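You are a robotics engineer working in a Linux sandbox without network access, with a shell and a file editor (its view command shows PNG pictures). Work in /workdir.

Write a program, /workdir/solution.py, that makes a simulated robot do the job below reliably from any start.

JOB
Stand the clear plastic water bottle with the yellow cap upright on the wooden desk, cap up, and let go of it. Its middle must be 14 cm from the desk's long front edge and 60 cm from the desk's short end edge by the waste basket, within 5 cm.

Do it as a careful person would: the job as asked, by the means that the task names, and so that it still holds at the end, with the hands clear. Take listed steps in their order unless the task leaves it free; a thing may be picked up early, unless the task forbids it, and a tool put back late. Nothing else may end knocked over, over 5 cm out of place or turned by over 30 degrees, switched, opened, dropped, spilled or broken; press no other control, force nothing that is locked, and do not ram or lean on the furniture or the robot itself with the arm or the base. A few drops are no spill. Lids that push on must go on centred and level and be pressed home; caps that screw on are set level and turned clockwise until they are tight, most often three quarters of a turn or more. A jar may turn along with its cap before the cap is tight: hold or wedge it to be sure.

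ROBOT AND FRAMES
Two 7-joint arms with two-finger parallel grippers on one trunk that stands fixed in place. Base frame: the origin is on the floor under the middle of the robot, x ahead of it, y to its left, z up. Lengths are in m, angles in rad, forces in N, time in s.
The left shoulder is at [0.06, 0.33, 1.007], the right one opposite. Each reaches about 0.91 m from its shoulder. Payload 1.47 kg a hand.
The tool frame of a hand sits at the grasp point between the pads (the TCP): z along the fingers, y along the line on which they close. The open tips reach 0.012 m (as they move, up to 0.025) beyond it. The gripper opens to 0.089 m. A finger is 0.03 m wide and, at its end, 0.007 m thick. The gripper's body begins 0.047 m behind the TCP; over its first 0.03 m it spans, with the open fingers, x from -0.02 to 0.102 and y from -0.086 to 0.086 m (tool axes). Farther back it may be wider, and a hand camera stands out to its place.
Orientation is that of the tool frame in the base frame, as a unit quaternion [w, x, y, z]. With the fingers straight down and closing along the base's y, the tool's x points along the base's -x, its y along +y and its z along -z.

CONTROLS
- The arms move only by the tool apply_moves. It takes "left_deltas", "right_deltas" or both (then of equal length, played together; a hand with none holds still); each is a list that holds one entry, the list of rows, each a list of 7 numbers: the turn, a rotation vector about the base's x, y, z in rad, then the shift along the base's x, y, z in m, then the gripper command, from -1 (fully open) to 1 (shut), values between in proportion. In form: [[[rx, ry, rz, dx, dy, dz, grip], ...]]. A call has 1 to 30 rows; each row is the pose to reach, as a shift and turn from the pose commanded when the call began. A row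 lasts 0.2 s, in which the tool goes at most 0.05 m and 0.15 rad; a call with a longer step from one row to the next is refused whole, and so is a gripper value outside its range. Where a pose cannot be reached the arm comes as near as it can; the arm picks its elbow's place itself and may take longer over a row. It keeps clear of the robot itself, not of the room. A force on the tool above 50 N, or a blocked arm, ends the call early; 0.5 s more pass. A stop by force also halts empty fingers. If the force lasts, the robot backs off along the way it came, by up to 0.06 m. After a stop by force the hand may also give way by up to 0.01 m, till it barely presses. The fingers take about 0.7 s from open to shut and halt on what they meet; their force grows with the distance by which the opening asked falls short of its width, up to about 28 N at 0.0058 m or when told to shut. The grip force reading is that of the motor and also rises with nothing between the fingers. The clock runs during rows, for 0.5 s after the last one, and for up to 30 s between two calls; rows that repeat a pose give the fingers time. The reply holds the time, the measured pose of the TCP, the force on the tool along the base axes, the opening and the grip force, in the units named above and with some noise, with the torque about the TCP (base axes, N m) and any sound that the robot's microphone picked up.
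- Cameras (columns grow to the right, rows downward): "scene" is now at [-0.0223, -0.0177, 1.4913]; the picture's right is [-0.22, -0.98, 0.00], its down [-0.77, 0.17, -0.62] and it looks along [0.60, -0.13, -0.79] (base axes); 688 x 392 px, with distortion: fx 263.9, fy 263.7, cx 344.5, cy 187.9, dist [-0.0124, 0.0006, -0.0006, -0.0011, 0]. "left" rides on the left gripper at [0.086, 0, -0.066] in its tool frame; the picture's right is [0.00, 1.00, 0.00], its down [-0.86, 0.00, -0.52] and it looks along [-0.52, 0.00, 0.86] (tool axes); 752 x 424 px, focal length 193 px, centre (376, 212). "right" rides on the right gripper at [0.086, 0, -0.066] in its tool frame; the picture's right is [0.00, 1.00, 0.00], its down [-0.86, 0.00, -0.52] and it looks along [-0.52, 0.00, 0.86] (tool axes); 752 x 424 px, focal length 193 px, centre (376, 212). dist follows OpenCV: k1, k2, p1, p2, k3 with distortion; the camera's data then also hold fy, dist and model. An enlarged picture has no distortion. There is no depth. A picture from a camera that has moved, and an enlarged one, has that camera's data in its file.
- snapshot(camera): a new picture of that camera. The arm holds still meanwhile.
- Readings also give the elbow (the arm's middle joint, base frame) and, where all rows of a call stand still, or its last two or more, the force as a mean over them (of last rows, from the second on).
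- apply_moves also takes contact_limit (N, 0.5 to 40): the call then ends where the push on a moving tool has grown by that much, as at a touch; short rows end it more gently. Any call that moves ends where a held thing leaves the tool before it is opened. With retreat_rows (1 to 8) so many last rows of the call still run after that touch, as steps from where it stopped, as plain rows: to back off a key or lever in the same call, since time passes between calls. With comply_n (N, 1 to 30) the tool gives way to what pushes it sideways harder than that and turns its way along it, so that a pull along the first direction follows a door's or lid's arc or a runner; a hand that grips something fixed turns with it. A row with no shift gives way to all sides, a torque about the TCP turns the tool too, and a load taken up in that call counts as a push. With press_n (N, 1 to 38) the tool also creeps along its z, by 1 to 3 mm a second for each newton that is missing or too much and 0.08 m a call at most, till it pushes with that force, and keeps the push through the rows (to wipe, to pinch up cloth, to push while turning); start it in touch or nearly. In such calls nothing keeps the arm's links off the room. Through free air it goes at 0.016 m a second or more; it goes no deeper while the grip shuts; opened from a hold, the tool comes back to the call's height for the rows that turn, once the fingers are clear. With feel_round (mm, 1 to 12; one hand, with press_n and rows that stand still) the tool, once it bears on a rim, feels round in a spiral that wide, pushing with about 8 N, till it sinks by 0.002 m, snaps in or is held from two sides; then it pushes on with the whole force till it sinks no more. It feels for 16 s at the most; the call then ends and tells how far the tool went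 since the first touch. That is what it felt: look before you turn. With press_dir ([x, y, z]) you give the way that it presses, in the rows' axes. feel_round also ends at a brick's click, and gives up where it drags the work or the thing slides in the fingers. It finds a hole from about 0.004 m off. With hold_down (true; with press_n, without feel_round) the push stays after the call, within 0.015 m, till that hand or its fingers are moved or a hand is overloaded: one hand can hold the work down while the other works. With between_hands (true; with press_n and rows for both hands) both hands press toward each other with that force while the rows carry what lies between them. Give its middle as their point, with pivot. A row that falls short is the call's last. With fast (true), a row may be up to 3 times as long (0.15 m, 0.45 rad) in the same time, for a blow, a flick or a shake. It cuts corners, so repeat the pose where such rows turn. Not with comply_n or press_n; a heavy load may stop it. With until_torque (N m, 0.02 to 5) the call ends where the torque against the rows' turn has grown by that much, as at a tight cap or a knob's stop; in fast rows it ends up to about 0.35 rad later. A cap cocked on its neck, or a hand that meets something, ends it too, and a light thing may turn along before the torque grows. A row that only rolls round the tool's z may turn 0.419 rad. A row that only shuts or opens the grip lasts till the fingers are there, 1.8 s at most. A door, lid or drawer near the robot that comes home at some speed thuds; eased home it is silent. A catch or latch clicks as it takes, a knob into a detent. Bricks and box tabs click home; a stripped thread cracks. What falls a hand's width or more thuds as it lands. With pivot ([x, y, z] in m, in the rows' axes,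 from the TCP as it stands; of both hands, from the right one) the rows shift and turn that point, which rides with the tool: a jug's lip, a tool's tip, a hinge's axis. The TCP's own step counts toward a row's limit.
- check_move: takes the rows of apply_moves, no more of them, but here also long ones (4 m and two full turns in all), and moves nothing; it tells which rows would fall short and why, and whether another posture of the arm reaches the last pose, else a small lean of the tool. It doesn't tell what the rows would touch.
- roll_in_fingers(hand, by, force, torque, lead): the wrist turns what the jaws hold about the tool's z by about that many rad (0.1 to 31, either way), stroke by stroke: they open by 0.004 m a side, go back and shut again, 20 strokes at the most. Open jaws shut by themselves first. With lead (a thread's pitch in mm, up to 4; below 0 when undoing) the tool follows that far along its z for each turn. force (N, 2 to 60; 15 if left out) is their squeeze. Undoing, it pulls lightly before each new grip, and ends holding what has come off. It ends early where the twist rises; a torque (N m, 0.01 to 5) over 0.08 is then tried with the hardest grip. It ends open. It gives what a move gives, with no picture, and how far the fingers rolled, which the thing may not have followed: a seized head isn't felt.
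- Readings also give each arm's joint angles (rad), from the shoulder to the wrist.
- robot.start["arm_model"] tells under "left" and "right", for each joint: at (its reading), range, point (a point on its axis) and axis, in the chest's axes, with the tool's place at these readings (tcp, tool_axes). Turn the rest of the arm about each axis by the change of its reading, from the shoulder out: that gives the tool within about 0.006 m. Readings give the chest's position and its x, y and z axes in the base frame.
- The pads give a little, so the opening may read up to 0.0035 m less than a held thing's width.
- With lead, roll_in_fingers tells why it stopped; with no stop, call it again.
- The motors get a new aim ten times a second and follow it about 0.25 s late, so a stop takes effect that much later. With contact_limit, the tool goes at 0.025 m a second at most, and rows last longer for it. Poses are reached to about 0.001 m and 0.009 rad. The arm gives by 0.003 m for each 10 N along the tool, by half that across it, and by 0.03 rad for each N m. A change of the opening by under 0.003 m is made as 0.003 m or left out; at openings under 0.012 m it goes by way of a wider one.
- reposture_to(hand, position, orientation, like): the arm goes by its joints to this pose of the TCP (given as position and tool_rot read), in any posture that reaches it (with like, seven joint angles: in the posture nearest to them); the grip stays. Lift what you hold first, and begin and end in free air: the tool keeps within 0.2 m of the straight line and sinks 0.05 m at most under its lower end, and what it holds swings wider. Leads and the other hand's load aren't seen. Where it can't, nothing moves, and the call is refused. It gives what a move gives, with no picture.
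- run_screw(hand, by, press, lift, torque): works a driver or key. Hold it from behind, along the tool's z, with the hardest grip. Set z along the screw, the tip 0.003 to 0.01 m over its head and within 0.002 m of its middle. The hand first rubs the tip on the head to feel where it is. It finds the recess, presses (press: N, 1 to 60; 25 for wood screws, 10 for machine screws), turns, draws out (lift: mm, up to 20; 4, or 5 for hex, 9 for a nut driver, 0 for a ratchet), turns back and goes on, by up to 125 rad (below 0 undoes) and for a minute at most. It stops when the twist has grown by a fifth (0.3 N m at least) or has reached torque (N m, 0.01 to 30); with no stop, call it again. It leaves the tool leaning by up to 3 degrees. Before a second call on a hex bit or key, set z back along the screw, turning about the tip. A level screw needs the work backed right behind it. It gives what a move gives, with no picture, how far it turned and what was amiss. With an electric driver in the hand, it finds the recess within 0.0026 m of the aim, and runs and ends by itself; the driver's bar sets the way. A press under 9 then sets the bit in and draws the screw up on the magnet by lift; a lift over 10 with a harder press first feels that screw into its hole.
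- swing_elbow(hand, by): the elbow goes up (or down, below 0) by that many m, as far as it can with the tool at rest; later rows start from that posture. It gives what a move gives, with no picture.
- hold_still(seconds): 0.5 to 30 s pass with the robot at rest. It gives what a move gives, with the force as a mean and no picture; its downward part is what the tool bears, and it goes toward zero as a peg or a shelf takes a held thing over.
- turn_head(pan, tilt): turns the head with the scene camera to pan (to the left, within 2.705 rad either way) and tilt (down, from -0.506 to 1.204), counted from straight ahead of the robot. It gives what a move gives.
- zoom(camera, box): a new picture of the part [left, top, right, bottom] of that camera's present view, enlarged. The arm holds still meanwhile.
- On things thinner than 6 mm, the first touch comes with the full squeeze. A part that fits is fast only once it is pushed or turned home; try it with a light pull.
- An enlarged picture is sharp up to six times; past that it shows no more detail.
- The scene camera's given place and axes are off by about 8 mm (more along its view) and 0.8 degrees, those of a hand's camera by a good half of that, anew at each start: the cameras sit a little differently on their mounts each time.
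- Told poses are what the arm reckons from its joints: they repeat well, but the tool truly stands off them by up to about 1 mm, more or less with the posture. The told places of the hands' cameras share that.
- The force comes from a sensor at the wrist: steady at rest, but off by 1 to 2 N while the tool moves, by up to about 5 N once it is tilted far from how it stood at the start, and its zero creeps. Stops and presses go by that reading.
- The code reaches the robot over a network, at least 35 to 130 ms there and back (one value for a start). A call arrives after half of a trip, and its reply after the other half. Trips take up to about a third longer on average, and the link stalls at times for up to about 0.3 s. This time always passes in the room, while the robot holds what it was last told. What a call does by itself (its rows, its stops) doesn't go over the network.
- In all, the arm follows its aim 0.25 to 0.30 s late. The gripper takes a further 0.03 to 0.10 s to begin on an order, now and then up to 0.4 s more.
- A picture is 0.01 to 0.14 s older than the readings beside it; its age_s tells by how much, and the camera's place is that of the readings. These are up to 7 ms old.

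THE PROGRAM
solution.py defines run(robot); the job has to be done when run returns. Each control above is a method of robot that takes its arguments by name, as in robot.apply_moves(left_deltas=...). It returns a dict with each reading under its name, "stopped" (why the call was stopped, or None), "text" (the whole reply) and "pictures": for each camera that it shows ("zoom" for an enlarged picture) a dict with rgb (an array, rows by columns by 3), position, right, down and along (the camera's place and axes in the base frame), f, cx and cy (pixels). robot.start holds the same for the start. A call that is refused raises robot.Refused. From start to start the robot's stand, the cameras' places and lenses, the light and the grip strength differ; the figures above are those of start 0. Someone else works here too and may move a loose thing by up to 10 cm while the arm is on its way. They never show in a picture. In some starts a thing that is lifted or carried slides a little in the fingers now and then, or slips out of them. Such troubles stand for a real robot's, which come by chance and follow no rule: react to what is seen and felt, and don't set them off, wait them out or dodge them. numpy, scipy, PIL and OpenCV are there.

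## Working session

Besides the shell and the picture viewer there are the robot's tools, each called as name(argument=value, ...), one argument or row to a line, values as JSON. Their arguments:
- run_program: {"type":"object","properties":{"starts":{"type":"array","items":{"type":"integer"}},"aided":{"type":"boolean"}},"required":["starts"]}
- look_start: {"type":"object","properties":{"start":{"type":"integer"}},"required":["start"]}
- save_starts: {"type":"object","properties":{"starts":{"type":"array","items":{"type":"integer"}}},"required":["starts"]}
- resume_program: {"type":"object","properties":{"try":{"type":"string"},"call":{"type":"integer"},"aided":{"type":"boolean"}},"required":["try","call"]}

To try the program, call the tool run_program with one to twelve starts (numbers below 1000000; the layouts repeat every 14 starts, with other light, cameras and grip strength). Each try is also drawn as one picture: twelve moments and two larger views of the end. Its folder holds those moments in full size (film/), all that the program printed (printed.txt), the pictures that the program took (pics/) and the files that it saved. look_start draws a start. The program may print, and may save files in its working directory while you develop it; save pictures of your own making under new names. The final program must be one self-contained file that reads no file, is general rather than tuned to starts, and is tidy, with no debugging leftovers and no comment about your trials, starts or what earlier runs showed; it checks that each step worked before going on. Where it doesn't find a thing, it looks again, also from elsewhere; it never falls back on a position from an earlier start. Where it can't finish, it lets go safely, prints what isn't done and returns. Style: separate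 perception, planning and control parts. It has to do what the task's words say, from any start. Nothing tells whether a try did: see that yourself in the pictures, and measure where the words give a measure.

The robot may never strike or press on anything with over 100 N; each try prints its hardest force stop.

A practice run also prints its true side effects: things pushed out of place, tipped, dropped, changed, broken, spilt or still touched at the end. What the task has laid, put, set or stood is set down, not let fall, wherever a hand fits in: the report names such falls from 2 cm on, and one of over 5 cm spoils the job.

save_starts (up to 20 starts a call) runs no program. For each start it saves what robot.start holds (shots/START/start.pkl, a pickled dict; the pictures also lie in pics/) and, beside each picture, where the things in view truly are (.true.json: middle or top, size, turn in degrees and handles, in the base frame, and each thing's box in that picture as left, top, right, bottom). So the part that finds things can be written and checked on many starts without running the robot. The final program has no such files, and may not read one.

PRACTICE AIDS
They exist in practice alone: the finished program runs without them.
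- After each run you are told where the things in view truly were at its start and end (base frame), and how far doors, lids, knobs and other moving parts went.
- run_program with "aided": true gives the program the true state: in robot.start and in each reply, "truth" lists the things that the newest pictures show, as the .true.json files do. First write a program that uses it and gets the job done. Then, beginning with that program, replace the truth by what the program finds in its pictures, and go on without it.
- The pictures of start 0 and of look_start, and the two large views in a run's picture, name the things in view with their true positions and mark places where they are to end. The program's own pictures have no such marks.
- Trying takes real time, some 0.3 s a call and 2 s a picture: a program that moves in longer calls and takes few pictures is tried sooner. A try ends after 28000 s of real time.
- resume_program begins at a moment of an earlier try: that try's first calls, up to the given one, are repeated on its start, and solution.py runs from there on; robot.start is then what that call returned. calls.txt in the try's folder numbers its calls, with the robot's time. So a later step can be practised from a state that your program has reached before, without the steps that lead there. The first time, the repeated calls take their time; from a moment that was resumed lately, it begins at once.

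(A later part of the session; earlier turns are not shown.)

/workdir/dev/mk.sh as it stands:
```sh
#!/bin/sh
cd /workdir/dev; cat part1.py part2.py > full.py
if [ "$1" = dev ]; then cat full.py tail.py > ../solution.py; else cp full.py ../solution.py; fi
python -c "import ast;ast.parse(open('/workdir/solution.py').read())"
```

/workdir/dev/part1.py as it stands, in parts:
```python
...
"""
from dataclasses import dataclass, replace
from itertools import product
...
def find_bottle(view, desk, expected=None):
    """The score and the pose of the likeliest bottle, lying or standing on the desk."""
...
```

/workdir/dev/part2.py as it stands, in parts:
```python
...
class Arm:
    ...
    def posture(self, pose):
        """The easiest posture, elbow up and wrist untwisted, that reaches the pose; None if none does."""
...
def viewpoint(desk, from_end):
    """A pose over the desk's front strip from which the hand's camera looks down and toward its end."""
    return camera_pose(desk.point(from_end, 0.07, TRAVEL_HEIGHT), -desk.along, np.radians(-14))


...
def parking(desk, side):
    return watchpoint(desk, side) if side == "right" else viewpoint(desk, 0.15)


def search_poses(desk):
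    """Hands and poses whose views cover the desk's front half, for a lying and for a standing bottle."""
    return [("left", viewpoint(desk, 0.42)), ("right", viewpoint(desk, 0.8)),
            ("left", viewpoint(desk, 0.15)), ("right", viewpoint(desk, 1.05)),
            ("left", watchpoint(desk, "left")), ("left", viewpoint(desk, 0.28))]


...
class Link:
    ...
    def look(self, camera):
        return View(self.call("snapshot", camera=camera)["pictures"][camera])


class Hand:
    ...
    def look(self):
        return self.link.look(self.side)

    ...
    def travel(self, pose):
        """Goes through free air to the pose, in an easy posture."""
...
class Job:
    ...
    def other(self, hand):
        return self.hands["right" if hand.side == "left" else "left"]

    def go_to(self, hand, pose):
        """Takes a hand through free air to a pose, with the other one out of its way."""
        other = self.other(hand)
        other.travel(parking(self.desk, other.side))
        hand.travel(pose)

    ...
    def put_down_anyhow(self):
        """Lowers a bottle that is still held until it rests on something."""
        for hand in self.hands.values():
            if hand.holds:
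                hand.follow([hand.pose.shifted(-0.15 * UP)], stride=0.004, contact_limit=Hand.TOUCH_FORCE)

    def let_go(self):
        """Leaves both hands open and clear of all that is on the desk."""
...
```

```bash
cd /workdir/dev; cat part2.py
```

```text
# --------------------------------------------------------------------------------------------------
# Planning
# --------------------------------------------------------------------------------------------------

# Heights over the desk: of the TCP for free travel, and of the held bottle's lowest point.
TRAVEL_HEIGHT = 0.30
CARRY_CLEARANCE = 0.07
HOVER_CLEARANCE = 0.04

# Grips near the centre of mass, best first. The last reaches farthest but cannot stand the bottle up.
LYING_GRIPS = (Grip(np.radians(30), 0.103, 0.003, 1), Grip(np.radians(20), 0.108, 0.002, 1),
               Grip(np.radians(8), 0.090, 0.002, -1), Grip(np.radians(-25), 0.090, 0.002, -1))
STANDING_GRIPS = (Grip(np.radians(25), 0.110, 0.008, 1),)


class Arm:
    """One arm's kinematics, to tell what it reaches and in which posture."""

    EASY_POSTURE = np.array([0.0, 0.5, 0.0, 1.6, 0.0, 0.7, 0.0])
    LIMIT_MARGIN = 0.1
    LEAST_ELBOW_BEND = 0.6

    def __init__(self, start, side):
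        model = start["arm_model"][side]
        chest, chest_axes = np.array(start["chest position"]), np.array(start["chest axes"])
        self.angles = np.array(model["at"])
        self.points = chest + np.array(model["point"]) @ chest_axes
        self.hinges = unit(np.array(model["axis"]) @ chest_axes)
        self.tool = Pose(chest + np.array(model["tcp"]) @ chest_axes,
                         (np.array(model["tool_axes"]) @ chest_axes).T)
        self.low, self.high = (np.array(model["range"]) + [self.LIMIT_MARGIN, -self.LIMIT_MARGIN]).T
        self.low[3] = max(self.low[3], self.LEAST_ELBOW_BEND)

    def toward(self, point):
        return point - self.points[1]

    def forward(self, angles):
        """The tool's pose at these joint angles, and the Jacobian there."""
        rotation, shift, points, hinges = np.eye(3), np.zeros(3), [], []
        for point, hinge, change in zip(self.points, self.hinges, angles - self.angles):
            points.append(rotation @ point + shift)
            hinges.append(rotation @ hinge)
            rotation = rotation @ turn(hinge * change)
            shift = points[-1] - rotation @ point
        pose = Pose(rotation @ self.tool.place + shift, rotation @ self.tool.axes)
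        return pose, np.hstack([np.cross(hinges, pose.place - np.array(points)), hinges]).T

    def solve(self, pose, angles):
        """Joint angles for the pose, found from the given ones; None if that fails."""
        for _ in range(60):
            reached, jacobian = self.forward(angles)
            error = np.append(pose.place - reached.place, turn_between(reached.axes, pose.axes))
            if np.linalg.norm(error) < 0.002:
                return angles
            pull = jacobian.T @ error
            jacobian[:, ((angles <= self.low) & (pull < 0)) | ((angles >= self.high) & (pull > 0))] = 0.0
            step = jacobian.T @ np.linalg.solve(jacobian @ jacobian.T + 0.001 * np.eye(6), error)
            angles = np.clip(angles + step / max(1.0, np.abs(step).max() / 0.4), self.low, self.high)
        return None

    def posture(self, pose):
        """The easiest posture, elbow up and wrist untwisted, that reaches the pose; None if none does."""
        easy = self.EASY_POSTURE.copy()
        easy[0] = heading(self.toward(pose.place)) * np.sign(self.hinges[0] @ UP)
        found = [self.solve(pose, np.append(easy[:6], roll)) for roll in (-2.0, 0.0, 2.0)]
        found = [angles for angles in found if angles is not None and np.abs(angles - easy)[:6].max() < 1.6]
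        return min(found, key=lambda angles: np.linalg.norm((angles - easy)[:6]), default=None)


def goal_on(desk):
    return Bottle(desk.point(GOAL_FROM_END, GOAL_FROM_FRONT), UP)


def is_on_goal(bottle, desk):
    return bottle.stands and np.linalg.norm((bottle.middle - goal_on(desk).base)[:2]) < GOAL_MARGIN


def camera_pose(place, facing, tilt):
    """A pose with the fingers down but for `tilt` toward `facing`; the camera leans that way by itself."""
    fingers = np.sin(tilt) * facing - np.cos(tilt) * UP
    sideways = square_to(-facing, fingers)
    return Pose(place, np.column_stack([sideways, np.cross(fingers, sideways), fingers]))


def viewpoint(desk, from_end):
    """A pose over the desk's front strip from which the hand's camera looks down and toward its end."""
    return camera_pose(desk.point(from_end, 0.07, TRAVEL_HEIGHT), -desk.along, np.radians(-14))


def watchpoint(desk, side):
    """The pose from which that hand's camera sees a bottle on the goal from the side."""
    facing = turn(np.radians(42 if side == "right" else -62) * UP) @ desk.inward
    return camera_pose(goal_on(desk).base - 0.26 * facing + 0.25 * UP, facing, np.radians(26))


def parking(desk, side):
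    return watchpoint(desk, side) if side == "right" else viewpoint(desk, 0.15)


def search_poses(desk):
    """Hands and poses whose views cover the desk's front half, for a lying and for a standing bottle."""
    return [("left", viewpoint(desk, 0.42)), ("right", viewpoint(desk, 0.8)),
            ("left", viewpoint(desk, 0.15)), ("right", viewpoint(desk, 1.05)),
            ("left", watchpoint(desk, "left")), ("left", viewpoint(desk, 0.28))]


def at_travel_height(pose, desk):
    return pose.shifted(max(desk.height + TRAVEL_HEIGHT - pose.place[2], 0.0) * UP)


def staging(pose, desk):
    """The pose in free air from which the hand sets out for a grip."""
    return at_travel_height(pose.backed(0.2), desk)


def sides_to_stand(arm, desk, spot):
    """The sides of a standing bottle on which the hand may be, best first; all are toward the front."""
    ahead = heading(arm.toward(spot))
    ways = [level(ahead + np.radians(offset)) for offset in (-20, 20, -35, 35, 0, -50, 50)]
    return [-way for way in ways if angle_between(way, desk.inward) < np.radians(75)]


def sides_to_lift(arm, spot):
    """The sides of a lying bottle on which the hand may be: above it, or a little toward the shoulder."""
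    return [UP, UP - np.tan(np.radians(15)) * level(heading(arm.toward(spot)))]


def pick_options(arms, bottle, desk):
    """The ways to take the bottle that are in reach, best first: arm's name, grip, the hand's side."""
    nearest = sorted(arms, key=lambda name: np.linalg.norm(arms[name].toward(bottle.middle)))
    for grip, name in product(STANDING_GRIPS if bottle.stands else LYING_GRIPS, nearest):
        arm, spot = arms[name], bottle.middle
        for outward in sides_to_stand(arm, desk, spot) if bottle.stands else sides_to_lift(arm, spot):
            pose = grip.pose(bottle, outward)
            if all(arm.posture(each) is not None for each in (pose, staging(pose, desk))):
                yield name, grip, outward


def palm_touch(grip):
    """The grip at which the palm meets the bottle's wall, which gives a little."""
    palm = PALM_DEPTH * np.cos(grip.lean) - PALM_HALF_WIDTH * abs(np.sin(grip.lean))
    return replace(grip, offset=BOTTLE_RADIUS - 0.002 - palm)


def can_stand(grip):
    """Whether wrist and camera let the bottle's base come down to the desk, or all but, in this grip."""
    below = CAMERA_REACH if grip.camera > 0 else 0.05
    return (grip.lean > np.radians(-3)
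            and grip.height + PALM_DEPTH * np.sin(grip.lean) - below * np.cos(grip.lean) > -0.015)


def destinations(arm, grip, desk, origin):
    """Where to put the bottle, and the hand's side: on the goal, or else lying handy for a better grip.

    It may lie beside the goal or where it lay at first, both being free.
    """
    goal = goal_on(desk)
    if can_stand(grip):
        for outward in sides_to_stand(arm, desk, goal.base):
            yield goal, outward
    for from_end, axis in product((GOAL_FROM_END + BOTTLE_HEIGHT / 2, desk.measure(origin.middle)[0]),
                                  (-desk.along, desk.along)):
        middle = desk.point(from_end, GOAL_FROM_FRONT, BOTTLE_RADIUS)
        yield Bottle(middle - BOTTLE_HEIGHT / 2 * axis, axis), UP


def with_clearance(pose, grip, desk, clearance):
    return pose.shifted((desk.height + clearance - grip.bottle(pose).bottom) * UP)


def carry_paths(start, end, grip, desk):
    """Low paths that take the held bottle to just over its destination, best first.

    The line on which the fingers close stays level, and the hand swings round either way. The bottle
    is turned as late as can be, since it comes to least harm if it slips out while it lies.
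    """
    first, last = (Rotation.from_matrix(pose.axes).as_euler("ZXY") for pose in (start, end))
    short_way = (last - first + np.pi) % (2 * np.pi) - np.pi
    long_way = short_way - [2 * np.pi * np.sign(short_way[0]), 0.0, 0.0]
    timings = (((0.0, 0.6), (0.0, 1.0)), ((0.0, 1.0), (0.0, 1.0)), ((0.6, 1.0), (0.0, 0.8)))
    for change, (shifting, turning) in product((short_way, long_way), timings):
        path = []
        for progress in np.linspace(0.0, 1.0, 13):
            shifted, turned = ramp(progress, *shifting), ramp(progress, *turning)
            pose = Pose(start.place + shifted * (end.place - start.place),
                        Rotation.from_euler("ZXY", first + turned * change).as_matrix())
            clearance = np.interp(progress, (0.75, 1.0), (CARRY_CLEARANCE, HOVER_CLEARANCE))
            path.append(with_clearance(pose, grip, desk, clearance))
        yield path


def resting_pose(pose, grip, target):
    """The pose nearest to the present one at which the held bottle rests as the target does."""
    return grip.pose(target, pose.axes @ grip.directions()[1])


def steps(start, waypoints, stride, turn_stride=0.12):
    """Poses from the start through the waypoints that lie no more than a stride apart."""
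    poses = []
    for end in waypoints:
        shift, rotation = end.place - start.place, turn_between(start.axes, end.axes)
        length = max(np.linalg.norm(shift) / stride, np.linalg.norm(rotation) / turn_stride)
        shares = np.linspace(0.0, 1.0, int(length - 1e-6) + 2)[1:]
        poses += [Pose(start.place + share * shift, turn(share * rotation) @ start.axes) for share in shares]
        start = end
    return poses


# --------------------------------------------------------------------------------------------------
# Control
# --------------------------------------------------------------------------------------------------

class Mishap(Exception):
    """A step did not work."""


class Link:
    """The robot and its newest readings."""

    def __init__(self, robot):
        self.robot = robot
        self.readings = robot.start

    def call(self, control, **arguments):
        try:
            reply = getattr(self.robot, control)(**arguments)
        except self.robot.Refused as refusal:
            raise Mishap(f"{control} was refused: {refusal}") from refusal
        if "left_position" in reply:
            self.readings = reply
        return reply

    def look(self, camera):
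        return View(self.call("snapshot", camera=camera)["pictures"][camera])


class Hand:
    """Moves one hand, and raises a Mishap where a move does not end as it should."""

    HOLDING_OPENING = 0.045
    TOUCH_FORCE = 4.0

    def __init__(self, link, side):
        self.link, self.side = link, side
        self.arm = Arm(link.readings, side)
        self.opening = FULL_OPENING

    @property
    def pose(self):
        w, x, y, z = self.link.readings[f"{self.side}_tool_rot"]
        return Pose(np.array(self.link.readings[f"{self.side}_position"]),
                    Rotation.from_quat([x, y, z, w]).as_matrix())

    @property
    def holds(self):
        width = self.link.readings[f"{self.side}_width"]
        return self.opening < FULL_OPENING and self.HOLDING_OPENING + 0.004 < width < 2.2 * BOTTLE_RADIUS

    def look(self):
        return self.link.look(self.side)

    def is_at(self, pose, margin=0.01):
        return (np.linalg.norm(pose.place - self.pose.place) < margin
                and np.linalg.norm(turn_between(self.pose.axes, pose.axes)) < 0.06)

    def _deltas(self, poses):
        """Rows that lead through the poses; their turns run on past half a turn without a jump."""
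        start, rows, previous = self.pose, [], np.zeros(3)
        for pose in poses:
            rotation = turn_between(start.axes, pose.axes)
            if np.linalg.norm(rotation - previous) > np.pi:
                rotation = rotation - 2 * np.pi * unit(rotation)
            rows.append([*rotation.tolist(), *(pose.place - start.place).tolist(),
                         1.0 - 2.0 * self.opening / FULL_OPENING])
            previous = rotation
        return {f"{self.side}_deltas": [rows]}

    def can_follow(self, poses):
        return "fall short" not in self.link.call("check_move", **self._deltas(poses))["text"]

    def follow(self, waypoints, stride=0.03, **options):
        """Goes through the waypoints; gives the reason if it stops on the way."""
        while waypoints:
            poses = steps(self.pose, waypoints, stride)
            turned = [np.linalg.norm(turn_between(self.pose.axes, pose.axes)) > 1.8 for pose in poses[:30]]
            count = turned.index(True) if any(turned) else len(turned)
            reply = self.link.call("apply_moves", **self._deltas(poses[:count]), **options)
            if reply["stopped"]:
                return reply["stopped"]
            if not self.is_at(poses[count - 1]):
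                return "the arm fell short"
            waypoints = poses[count:]
        return None

    def move(self, waypoints, **options):
        stop = self.follow(waypoints, **options)
        if stop:
            raise Mishap(stop)

    def move_gently(self, pose):
        self.move([pose], stride=0.01, contact_limit=self.TOUCH_FORCE + 1.0)

    def touch(self, pose):
        """Creeps toward the pose until something is felt."""
        stop = self.follow([pose], stride=0.004, contact_limit=self.TOUCH_FORCE)
        if stop is None or "force on the tool" not in stop:
            raise Mishap(stop or "nothing was felt where it should be")

    def travel(self, pose):
        """Goes through free air to the pose, in an easy posture."""
        if self.is_at(pose, margin=0.03):
            return
        angles = self.arm.posture(pose)
        if angles is None:
            raise Mishap(f"a pose is out of the {self.side} arm's reach")
        x, y, z, w = Rotation.from_matrix(pose.axes).as_quat().tolist()
        self.link.call("reposture_to", hand=self.side, position=pose.place.tolist(),
                       orientation=[w, x, y, z], like=angles.tolist())
        if not self.is_at(pose):
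            raise Mishap(f"the {self.side} hand did not get through to its place")

    def set_opening(self, opening):
        self.opening = opening
        self.link.call("apply_moves", **self._deltas([self.pose] * 3))


class Job:
    """The steps of the job, each checked before the next."""

    ATTEMPTS = 8
    USUAL_DESK_HEIGHT = 0.75  # only to aim the first looks; the true height is seen, then felt
    SURE_SCORE, LEAST_SCORE = 0.6, 0.47

    def __init__(self, robot):
        self.link = Link(robot)
        self.hands = {side: Hand(self.link, side) for side in ("left", "right")}
        self.desk, self.desk_views, self.felt_heights = None, [], []
        self.origin = None  # the bottle as it was first seen
        self.grip = None    # how it sits in the hand that holds it

    def do(self):
        """Does the job, and gives the bottle's distances from the desk's end and front edge."""
        self.find_desk()
        self.survey_desk()
        bottle = self.origin = self.seek()
        self.set_desk_height(bottle.bottom)
        for _ in range(self.ATTEMPTS):
            if is_on_goal(bottle, self.desk):
                break
            try:
                bottle = self.deliver(self.pick(bottle))
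            except Mishap as mishap:
                print(f"Looking for the bottle anew: {mishap}")
                self.put_down_anyhow()
            self.let_go()
            bottle = self.seek(bottle)
        if not is_on_goal(bottle, self.desk):
            raise Mishap(f"{self.ATTEMPTS} attempts failed")
        return self.desk.measure(bottle.middle)[:2]

    def other(self, hand):
        return self.hands["right" if hand.side == "left" else "left"]

    def go_to(self, hand, pose):
        """Takes a hand through free air to a pose, with the other one out of its way."""
        other = self.other(hand)
        other.travel(parking(self.desk, other.side))
        hand.travel(pose)

    def find_desk(self):
        """Roughly, from the first pictures or with the head turned."""
        views = [View(picture) for picture in self.link.readings["pictures"].values()]
        self.desk = measure_desk(views, self.USUAL_DESK_HEIGHT)
        for pan in (0.0, 0.5, -0.5, 1.0):
            if self.desk is None:
                self.link.call("turn_head", pan=pan, tilt=0.9)
                self.desk = measure_desk([self.link.look("scene")], self.USUAL_DESK_HEIGHT)
        if self.desk is None:
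            raise Mishap("the desk was not found")

    def survey_desk(self):
        """Exactly, with a hand's camera close over the corner and over the front edge."""
        hand, measured = self.hands["left"], 0
        for from_end in (0.15, 0.42, 0.05, 0.28, -0.08):
            self.go_to(hand, viewpoint(self.desk, from_end))
            self.desk_views.append(hand.look())
            desk = measure_desk(self.desk_views, self.desk.height)
            if desk is not None:
                self.desk, measured = desk, measured + 1
            if measured == 2:
                return
        raise Mishap("the desk's edges could not be measured")

    def set_desk_height(self, height):
        self.desk = measure_desk(self.desk_views, height) or self.desk

    def seek(self, expected=None):
        """Looks for the bottle from where the hands are, then from places along the desk."""
        sightings = [find_bottle(hand.look(), self.desk, expected) for hand in self.hands.values()]
        for side, pose in search_poses(self.desk):
            hand = self.hands[side]
            if max(score for score, _ in sightings) < self.SURE_SCORE and hand.arm.posture(pose) is not None:
                self.go_to(hand, pose)
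                sightings.append(find_bottle(hand.look(), self.desk, expected))
        score, bottle = max(sightings, key=lambda pair: pair[0])
        if score < self.LEAST_SCORE:
            raise Mishap("the bottle is nowhere to be seen on the desk")
        return bottle

    def pick(self, bottle):
        """Takes the bottle, and gives the hand that holds it."""
        arms = {side: hand.arm for side, hand in self.hands.items()}
        for side, grip, outward in pick_options(arms, bottle, self.desk):
            hand, pose = self.hands[side], grip.pose(bottle, outward)
            self.go_to(hand, staging(pose, self.desk))
            if hand.can_follow([pose.backed(0.2), pose.backed(0.1), pose]):
                self.take(hand, grip, outward, self.aim(hand, grip, outward, bottle))
                return hand
        raise Mishap("the bottle is out of reach")

    def aim(self, hand, grip, outward, bottle):
        """Comes close, looking again and again until the bottle stays where it was seen."""
        for distance in [0.2] + [0.11] * 12:
            hand.move([grip.pose(bottle, outward).backed(distance)])
            score, seen = find_bottle(hand.look(), self.desk, bottle)
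            if score < self.LEAST_SCORE or seen.stands != bottle.stands:
                raise Mishap("the bottle is not where it was seen")
            if distance < 0.2 and seen.distance_to(bottle) < 0.008:
                return seen
            bottle = seen
        raise Mishap("the bottle does not come to rest")

    def take(self, hand, grip, outward, bottle):
        """Grips the bottle. One that lies is first felt with the palm, which also tells the desk's height."""
        bottle = bottle.shifted((self.desk.height - bottle.bottom) * UP)
        if not bottle.stands:
            touching = palm_touch(grip).pose(bottle, outward)
            hand.move_gently(touching.shifted(0.04 * UP))
            hand.touch(touching.shifted(-0.03 * UP))
            bottle = bottle.shifted((hand.pose.place[2] - touching.place[2]) * UP)
        hand.move_gently(grip.pose(bottle, outward))

        score, seen = refine_bottle(hand.look(), bottle, label_score, turn_spread=0.0)
        if score < 0.3 or np.linalg.norm((seen.base - bottle.base)[:2]) > 0.02:
            raise Mishap("the label is not between the fingers")
        hand.set_opening(Hand.HOLDING_OPENING)
        if not hand.holds:
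            raise Mishap("the fingers did not close on the bottle")
        self.grip = grip
        self.felt_heights.append(bottle.bottom)
        self.set_desk_height(min(self.felt_heights))

    def deliver(self, hand):
        """Carries the held bottle to its destination and sets it down; gives its pose there."""
        try:
            return self.set_down(hand, self.carry(hand))
        except Mishap as mishap:
            if not hand.holds:
                raise
            print(f"Planning the carry anew: {mishap}")
        return self.set_down(hand, self.carry(hand))

    def carry(self, hand):
        """Carries the bottle to just over the best destination in reach, and gives that destination."""
        for target, outward in destinations(hand.arm, self.grip, self.desk, self.origin):
            end = self.grip.pose(target, outward)
            for path in carry_paths(hand.pose, end, self.grip, self.desk):
                if hand.can_follow(path + [end, end.backed(0.12)]):
                    hand.move(path)
                    return target
        raise Mishap("there is no way to carry the bottle")

    def set_down(self, hand, target):
        """Sets the bottle down on the target or, if something is in the way there, close beside it."""
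        for along, inward in ((0.0, 0.0), (0.03, 0.0), (0.0, -0.03), (0.0, 0.03)):
            shift = along * self.desk.along + inward * self.desk.inward
            bottle = self.lower(hand, target.shifted(shift))
            if bottle.bottom < self.desk.height + 0.017:
                return bottle
            hand.move([hand.pose.shifted(0.015 * UP)])
        raise Mishap("something is in the way on the desk")

    def lower(self, hand, target):
        """Lowers the bottle until it touches, and again if it then is not straight; gives its pose."""
        self.watch(hand)
        for _ in range(4):
            if target.stands and not can_stand(self.grip):
                raise Mishap("the bottle has slid too far in the fingers")
            resting = resting_pose(hand.pose, self.grip, target)
            hand.move([resting.shifted(HOVER_CLEARANCE * UP)])
            hand.touch(resting.shifted(-0.04 * UP))
            bottle = self.watch(hand)
            if angle_between(bottle.axis, target.axis) < np.radians(4):
                return bottle
            hand.move([hand.pose.shifted(0.025 * UP)])
        raise Mishap("the bottle does not stay straight in the fingers")

    def watch(self, hand):
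        """Has the other hand see how the bottle now sits in the fingers, and gives its pose."""
        watcher = self.other(hand)
        watcher.travel(watchpoint(self.desk, watcher.side))
        if not hand.holds:
            raise Mishap("the bottle slipped out")
        self.grip = find_grip(watcher.look(), hand.pose, self.grip) or self.grip
        return self.grip.bottle(hand.pose)

    def put_down_anyhow(self):
        """Lowers a bottle that is still held until it rests on something."""
        for hand in self.hands.values():
            if hand.holds:
                hand.follow([hand.pose.shifted(-0.15 * UP)], stride=0.004, contact_limit=Hand.TOUCH_FORCE)

    def let_go(self):
        """Leaves both hands open and clear of all that is on the desk."""
        for hand in self.hands.values():
            if hand.opening < FULL_OPENING:
                hand.set_opening(FULL_OPENING)
            if self.desk is not None and hand.pose.place[2] < self.desk.height + 0.2:
                backed = hand.pose.backed(0.12)
                hand.follow([backed, at_travel_height(backed, self.desk)], stride=0.02)


def run(robot):
    job = Job(robot)
    try:
        from_end, from_front = job.do()
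        print(f"Done: the bottle stands {from_front:.3f} m from the front edge "
              f"and {from_end:.3f} m from the end.")
    except Mishap as mishap:
        print(f"Not done: the bottle does not stand in its place, because {mishap}.")
```

```bash
cd /workdir/dev; cat tail.py; cat lg.py; cat rel.py; ls ../runs | tail -20; python lg.py v 007_start12 | cut -c1-220 | head -90
```

```text
# ---- DEV ----
import pickle, time
_run=run;_LOG=[];_T={}
np.set_printoptions(precision=3,suppress=True,linewidth=200)
def _true():
    if 'water bottle' not in _T or 'lid' not in _T: return None
    c=np.array(_T['water bottle']['centre']);u=unit(np.array(_T['lid']['centre'])-c);return Bottle(c-.1065*u,u)
_call=Link.call;_TAG=['']
def _c(self,control,**a):
    r=_call(self,control,**a)
    _T.update({t['name']:t for t in r.get('truth') or []})
    def P(h):
        w,x,y,z=self.readings[h+'_tool_rot'];return np.array(self.readings[h+'_position']),Rotation.from_quat([x,y,z,w]).as_matrix()
    _LOG.append(dict(name=control,tag=_TAG[0],args=a,rep={k:v for k,v in r.items() if k not in('pictures','arm_model')},pics=list(r.get('pictures',{})),pose={h:P(h) for h in('left','right')}))
    return r
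Link.call=_c
def _note(*a): _LOG.append(dict(name='note',tag=_TAG[0],rep={},pics=[],pose=None,text=' '.join(map(str,a))))
def _err(b):
    t=_true()
    return None if t is None or b is None else (np.round((b.at(.1)-t.at(.1))*1e3).astype(int).tolist(),round(np.degrees(angle_between(b.axis,t.axis))))
def _wrap(name):
    f=getattr(Job,name)
    def g(self,*a,**k):
        old=_TAG[0];_TAG[0]=name
        try: r=f(self,*a,**k)
        except Mishap as m: _note(name,'MISHAP',m);raise
        finally: _TAG[0]=old
        if isinstance(r,Bottle): _note(name,r.middle,r.axis,'err',_err(r))
        elif name=='take': _note(name,a[0].side,round(np.degrees(a[1].lean)),a[1].camera,a[2],'err',_err(self.grip.bottle(a[0].pose)))
        elif name in('find_desk','survey_desk','set_desk_height'):
            _note(name,'corner err',(self.desk.corner-np.array(_T['side desk front']['top'])-[-.14,.58,0])*1e3 if 'side desk front' in _T else None,round(np.degrees(heading(self.desk.inward)),1))
        return r
    setattr(Job,name,g)
for _n in 'find_desk survey_desk set_desk_height seek pick aim take carry lower watch let_go'.split(): _wrap(_n)
_fb=find_bottle
def find_bottle(*a):
    r=_fb(*a);_note('  find %.2f'%r[0],_err(r[1]));return r
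_fg=find_grip
def find_grip(*a):
    g=_fg(*a);_note('  grip',g and 'lean %.1f s %.3f off %.3f'%(np.degrees(g.lean),g.height,g.offset));return g
def run(robot):
    st=robot.start;_T.clear();_LOG.clear();_T.update({t['name']:t for t in st.get('truth') or []})
    _LOG.append(dict(name='start',tag='',rep={k:v for k,v in st.items() if k not in('pictures','arm_model')},pics=list(st['pictures']),pose=None))
    try: _run(robot)
    finally: pickle.dump(_LOG,open('log.pkl','wb'))
import pickle,sys,numpy as np
np.set_printoptions(precision=3,suppress=True,linewidth=200)
v=sys.argv[1]=='v'
for d in sys.argv[2:]:
    L=pickle.load(open('/workdir/runs/'+d+'/log.pkl','rb'));print('==',d);n=-1;t=0
    for e in L:
        rep=e['rep'];t=rep.get('time_s') or t
        if e['name']=='note': print('  %5.1f'%t,e['text'][:170]);continue
        n+=1
        if e['name']=='check_move' and v: print(n,'check',rep['text'][:140])
        if v and e['name'] in('apply_moves','reposture_to'):
            a=e['args'];h=a.get('hand') or ('left' if 'left_deltas' in a else 'right')
            T={x['name']:x for x in rep.get('truth') or []};b=T.get('water bottle')
            print(n,'%5.1f'%t,e['tag'],h[0],len(a[h+'_deltas'][0]) if h+'_deltas' in a else 'R',np.array(rep[h+'_position']),'q',np.round(rep[h+'_joint angles'],1),'w',rep[h+'_width'],b and (b['centre'],b['tilt']),(rep['stopped'] or '')[11:70])
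import pickle,sys,numpy as np
np.set_printoptions(precision=3,suppress=True,linewidth=200)
for d in sys.argv[1:]:
    L=pickle.load(open('/workdir/runs/'+d+'/log.pkl','rb'));print('==',d);K={};last=None
    for e in L:
        rep=e['rep'];T={t['name']:t for t in rep.get('truth') or []};K.update(T)
        if e['name']!='apply_moves' or 'water bottle' not in T: continue
        h='left' if 'left_deltas' in e['args'] else 'right'
        if rep[h+'_width']>.07: last=None;continue
        c=np.array(T['water bottle']['centre']);p,R=e['pose'][h];tilt=T['water bottle']['tilt']
        if 'lid' in T:
            u=np.array(T['lid']['centre'])-c;u=R.T@u/np.linalg.norm(u);k=-np.sign(u[0]);al=np.arctan2(-u[2],abs(u[0]));n=np.array([k*np.sin(al),0,-np.cos(al)]);r=R.T@(c-p)
            s='lean %.0f s %.3f off %.3f'%(np.degrees(al),.1065-r@u,-r@n)
        else: s='rel %s'%(R.T@(c-p))
        print(rep['time_s'],e['tag'],s,'tilt',tilt,'z %.3f'%p[2],'w',rep[h+'_width'],rep[h+'_grip_force'],'F',rep[h+'_force'],'M',rep[h+'_moment'],(rep['stopped'] or '')[30:70])
003_start4
003_start5
003_start6
003_start7
003_start8
003_start9
004_start0
005_start0
005_start11
005_start12
005_start4
006_start1
006_start2
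006_start3
007_start0
007_start11
007_start12
007_start13
007_start14
007_start4
== 007_start12
    0.0 find_desk corner err [-13. 139.   0.] 0.0
1   6.5 survey_desk r R [ 0.483 -0.185  1.   ] q [ 0.4 -0.4 -0.1  2.5  0.3  0.7  2.5] w 0.0888 ([0.681, 0.106, 0.782], 90) 
2  12.1 survey_desk l R [0.607 0.439 1.05 ] q [-0.3  0.3  0.1  1.4  0.2  1.5 -1.9] w 0.0888 ([0.681, 0.106, 0.782], 90) 
4  13.6 survey_desk r R [ 0.488 -0.318  1.   ] q [ 0.  -0.4 -0.1  2.4  0.4  0.8  2.1] w 0.0888 ([0.681, 0.106, 0.782], 90) 
5  15.2 survey_desk l R [0.617 0.033 1.049] q [ 0.5  0.5 -0.1  1.2  0.3  1.4 -1.2] w 0.0888 ([0.681, 0.106, 0.782], 90) 
   15.2 survey_desk corner err [ 3. -1.  0.] 0.0
   15.2   find 0.78 ([-2, -7, -3], 1)
   15.2   find 0.32 ([549, -691, -12], 25)
   15.2 seek [0.679 0.101 0.779] [0.015 1.    0.   ] err ([-2, -7, -3], 1)
   15.2 set_desk_height corner err [ 3.    -1.    -3.354] 0.0
9  18.6 pick l R [0.681 0.195 1.047] q [-0.   0.6  0.1  1.1  0.5  1.5 -1.6] w 0.0888 ([0.681, 0.106, 0.782], 90) 
10 check every row is in reach
11  20.2 aim l 4 [0.68  0.197 0.954] q [-0.   0.6  0.1  1.4  0.5  1.2 -1.7] w 0.0888 ([0.681, 0.106, 0.782], 90) 
   20.2   find 0.85 ([-1, -3, -10], 1)
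13  22.5 aim l 4 [0.681 0.154 0.87 ] q [ 0.   0.7  0.1  1.5  0.5  1.  -1.7] w 0.0888 ([0.681, 0.106, 0.782], 90) 
   22.5   find 0.69 ([0, -3, -12], 0)
   22.5 aim [0.681 0.105 0.77 ] [-0.002  1.     0.   ] err ([0, -3, -12], 0)
15  27.4 take l 8 [0.682 0.1   0.818] q [ 0.1  0.8  0.1  1.5  0.5  0.9 -1.7] w 0.0888 ([0.681, 0.106, 0.782], 90) 
16  30.6 take l 18 [0.682 0.1   0.778] q [ 0.1  0.8  0.2  1.5  0.6  0.8 -1.8] w 0.0888 ([0.682, 0.105, 0.781], 90) row 13 (left hand): the force on the tool changed by as muc
17  31.4 take l 1 [0.681 0.1   0.781] q [ 0.1  0.8  0.2  1.5  0.6  0.8 -1.7] w 0.0888 ([0.682, 0.105, 0.781], 90) 
19  33.4 take l 3 [0.681 0.1   0.782] q [ 0.1  0.8  0.2  1.5  0.6  0.8 -1.7] w 0.0588 ([0.681, 0.106, 0.781], 90) 
   33.4 set_desk_height corner err [ 3.    -1.    -3.297] 0.0
   33.4 take left 30 1 [0. 0. 1.] err ([0, -3, -2], 1)
20 check left hand would fall short: row 4, 5, 6, 7, 8 (row 4: the arm is stretched; short by 0.003 m and 0.017 rad; another posture of the arm reach
21 check every row is in reach
22  35.1 carry l 25 [0.681 0.088 0.859] q [ 0.1  0.8  0.1  1.3  0.4  1.1 -1.7] w 0.0452 ([0.686, 0.094, 0.781], 90) row 5 (left hand): the held thing left the tool; the comman
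   35.1 carry MISHAP stopped in row 5 (left hand): the held thing left the tool; the commanded pose is now the measured one
23  36.7 let_go l 3 [0.681 0.088 0.859] q [ 0.1  0.8  0.1  1.3  0.4  1.1 -1.7] w 0.0888 ([0.685, 0.094, 0.781], 90) 
24  39.3 let_go l 10 [0.688 0.139 1.046] q [ 0.1  0.7  0.1  0.9  0.4  1.5 -1.5] w 0.0888 ([0.685, 0.094, 0.781], 90) 
   39.3   find 0.84 ([-2, -2, -10], 2)
   39.3   find 0.44 ([11, 12, -5], 1)
   39.3 seek [0.683 0.093 0.771] [0.005 1.    0.   ] err ([-2, -2, -10], 2)
27  42.5 pick l R [0.683 0.188 1.046] q [-0.   0.6  0.1  1.1  0.5  1.4 -1.6] w 0.0888 ([0.685, 0.094, 0.781], 90) 
28 check every row is in reach
29  44.0 aim l 4 [0.684 0.189 0.948] q [-0.   0.6  0.1  1.4  0.5  1.2 -1.7] w 0.0888 ([0.685, 0.094, 0.781], 90) 
   44.0   find 0.86 ([-1, -3, -11], 1)
31  46.5 aim l 4 [0.684 0.142 0.868] q [ 0.   0.7  0.1  1.5  0.5  1.  -1.7] w 0.0888 ([0.685, 0.094, 0.781], 90) 
   46.5   find 0.72 ([1, -2, -12], 1)
   46.5 aim [0.686 0.093 0.769] [-0.019  1.     0.   ] err ([1, -2, -12], 1)
33  51.0 take l 8 [0.685 0.088 0.818] q [ 0.1  0.8  0.1  1.4  0.5  0.9 -1.7] w 0.0888 ([0.685, 0.094, 0.781], 90) 
34  54.1 take l 18 [0.686 0.088 0.778] q [ 0.1  0.8  0.1  1.4  0.6  0.8 -1.7] w 0.0888 ([0.685, 0.094, 0.781], 90) row 13 (left hand): the force on the tool changed by as muc
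35  54.9 take l 1 [0.685 0.088 0.782] q [ 0.1  0.8  0.1  1.4  0.6  0.8 -1.7] w 0.0888 ([0.685, 0.094, 0.781], 90) 
37  56.8 take l 3 [0.685 0.088 0.782] q [ 0.1  0.8  0.1  1.4  0.6  0.8 -1.7] w 0.0588 ([0.685, 0.094, 0.781], 90) 
   56.8 set_desk_height corner err [ 3.    -1.    -3.597] 0.0
   56.8 take left 30 1 [0. 0. 1.] err ([0, -3, -2], 1)
38 check left hand would fall short: row 4, 5, 6, 7, 8 (row 4: the arm is stretched; short by 0.01 m and 0.07 rad; another posture of the arm reaches
39 check every row is in reach
40  62.6 carry l 25 [ 0.689 -0.056  0.921] q [ 0.6  0.7  0.   1.2 -0.4  0.8 -2.3] w 0.0588 ([0.692, -0.056, 0.921], 31) 
41  66.7 carry l 14 [ 0.692 -0.149  0.89 ] q [-0.   1.2  0.8  1.4 -1.1 -0.  -3. ] w 0.0588 ([0.693, -0.15, 0.892], 4) 
   66.7 carry [ 0.693 -0.151  0.854] [0. 0. 1.] err ([0, -1, -39], 4)
   66.7   grip lean 34.0 s 0.107 off 0.002
   66.7 watch [ 0.692 -0.15   0.891] [-0.035  0.056  0.998] err ([1, 0, -2], 0)
43  68.0 lower l 1 [ 0.692 -0.15   0.892] q [-0.1  1.2  0.9  1.4 -1.1  0.1 -3. ] w 0.0588 ([0.693, -0.152, 0.894], 0) 
44  71.0 lower l 20 [ 0.692 -0.15   0.855] q [-0.   1.2  0.9  1.3 -1.2  0.1 -3. ] w 0.0588 ([0.693, -0.152, 0.857], 0) row 12 (left hand): the force on the tool changed by as muc
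   71.0   grip lean 34.0 s 0.107 off 0.002
   71.0 watch [ 0.693 -0.151  0.855] [-0.002  0.005  1.   ] err ([0, 1, -3], 0)
   71.0 lower [ 0.693 -0.151  0.855] [-0.002  0.005  1.   ] err ([0, 1, -3], 0)
46  73.7 let_go l 3 [ 0.693 -0.149  0.855] q [-0.   1.2  0.9  1.3 -1.2  0.1 -3. ] w 0.0888 ([0.693, -0.152, 0.856], 0) 
47  76.9 let_go l 13 [ 0.639 -0.064  1.046] q [-0.6  0.9  1.4  1.8 -1.1  0.3 -3. ] w 0.0888 ([0.693, -0.152, 0.856], 0) 
   76.9   find 0.41 ([0, -11, -2], 0)
   76.9   find 0.76 ([6, 6, -3], 0)
   76.9 seek [ 0.699 -0.146  0.854] [0. 0. 1.] err ([6, 6, -3], 0)
```

```bash
cd /workdir/dev; cp part2.py part2_v1.py; python - <<'EOF'
s=open('part2.py').read()
s=s.replace('''    """Low paths that take the held bottle to just over its destination, best first.

    The line on which the fingers close stays level, and the hand swings round either way. The bottle
    is turned as late as can be, since it comes to least harm if it slips out while it lies.
    """''','''    """Low paths that take the held bottle to just over its destination, best first.

    The line on which the fingers close stays level, and the hand swings round either way.
    """''')
s=s.replace('''        other.travel(parking(self.desk, other.side))
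        hand.travel(pose)
''','''        other.travel(parking(self.desk, other.side))
        hand.travel(pose)

    def views_from(self, stations):
        """One after another, the views from those of the hands' poses that can be got to."""
        for side, pose in stations:
            try:
                self.go_to(self.hands[side], pose)
            except Mishap as mishap:
                print(f"Skipping a view: {mishap}")
            else:
                yield self.hands[side].look()
''')
s=s.replace('''        hand, measured = self.hands["left"], 0
        for from_end in (0.15, 0.42, 0.05, 0.28, -0.08):
            self.go_to(hand, viewpoint(self.desk, from_end))
            self.desk_views.append(hand.look())
''','''        stations = (("left", viewpoint(self.desk, from_end)) for from_end in (0.15, 0.42, 0.05, 0.28, -0.08))
        measured = 0
        for view in self.views_from(stations):
            self.desk_views.append(view)
''')
s=s.replace('''        for side, pose in search_poses(self.desk):
            hand = self.hands[side]
            if max(score for score, _ in sightings) < self.SURE_SCORE and hand.arm.posture(pose) is not None:
                self.go_to(hand, pose)
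                sightings.append(find_bottle(hand.look(), self.desk, expected))
        score, bottle = max(sightings, key=lambda pair: pair[0])
''','''        if max(score for score, _ in sightings) < self.SURE_SCORE:
            for view in self.views_from(search_poses(self.desk)):
                sightings.append(find_bottle(view, self.desk, expected))
                if sightings[-1][0] >= self.SURE_SCORE:
                    break
        score, bottle = max(sightings, key=lambda pair: pair[0])
''')
s=s.replace('''    except Mishap as mishap:
        print(f"Not done: the bottle does not stand in its place, because {mishap}.")''','''    except Mishap as mishap:
        with suppress(Mishap):
            job.put_down_anyhow()
            job.let_go()
        print(f"Not done: the bottle does not stand in its place, because {mishap}.")''')
open('part2.py','w').write(s)
s=open('part1.py').read()
s=s.replace('from dataclasses import','from contextlib import suppress\nfrom dataclasses import')
open('part1.py','w').write(s)
EOF
./mk.sh dev; grep -n "travel" part2.py | head -20
```

```text
7:# Heights over the desk: of the TCP for free travel, and of the held bottle's lowest point.
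109:def at_travel_height(pose, desk):
115:    return at_travel_height(pose.backed(0.2), desk)
310:    def travel(self, pose):
368:        other.travel(parking(self.desk, other.side))
369:        hand.travel(pose)
512:        watcher.travel(watchpoint(self.desk, watcher.side))
531:                hand.follow([backed, at_travel_height(backed, self.desk)], stride=0.02)
```

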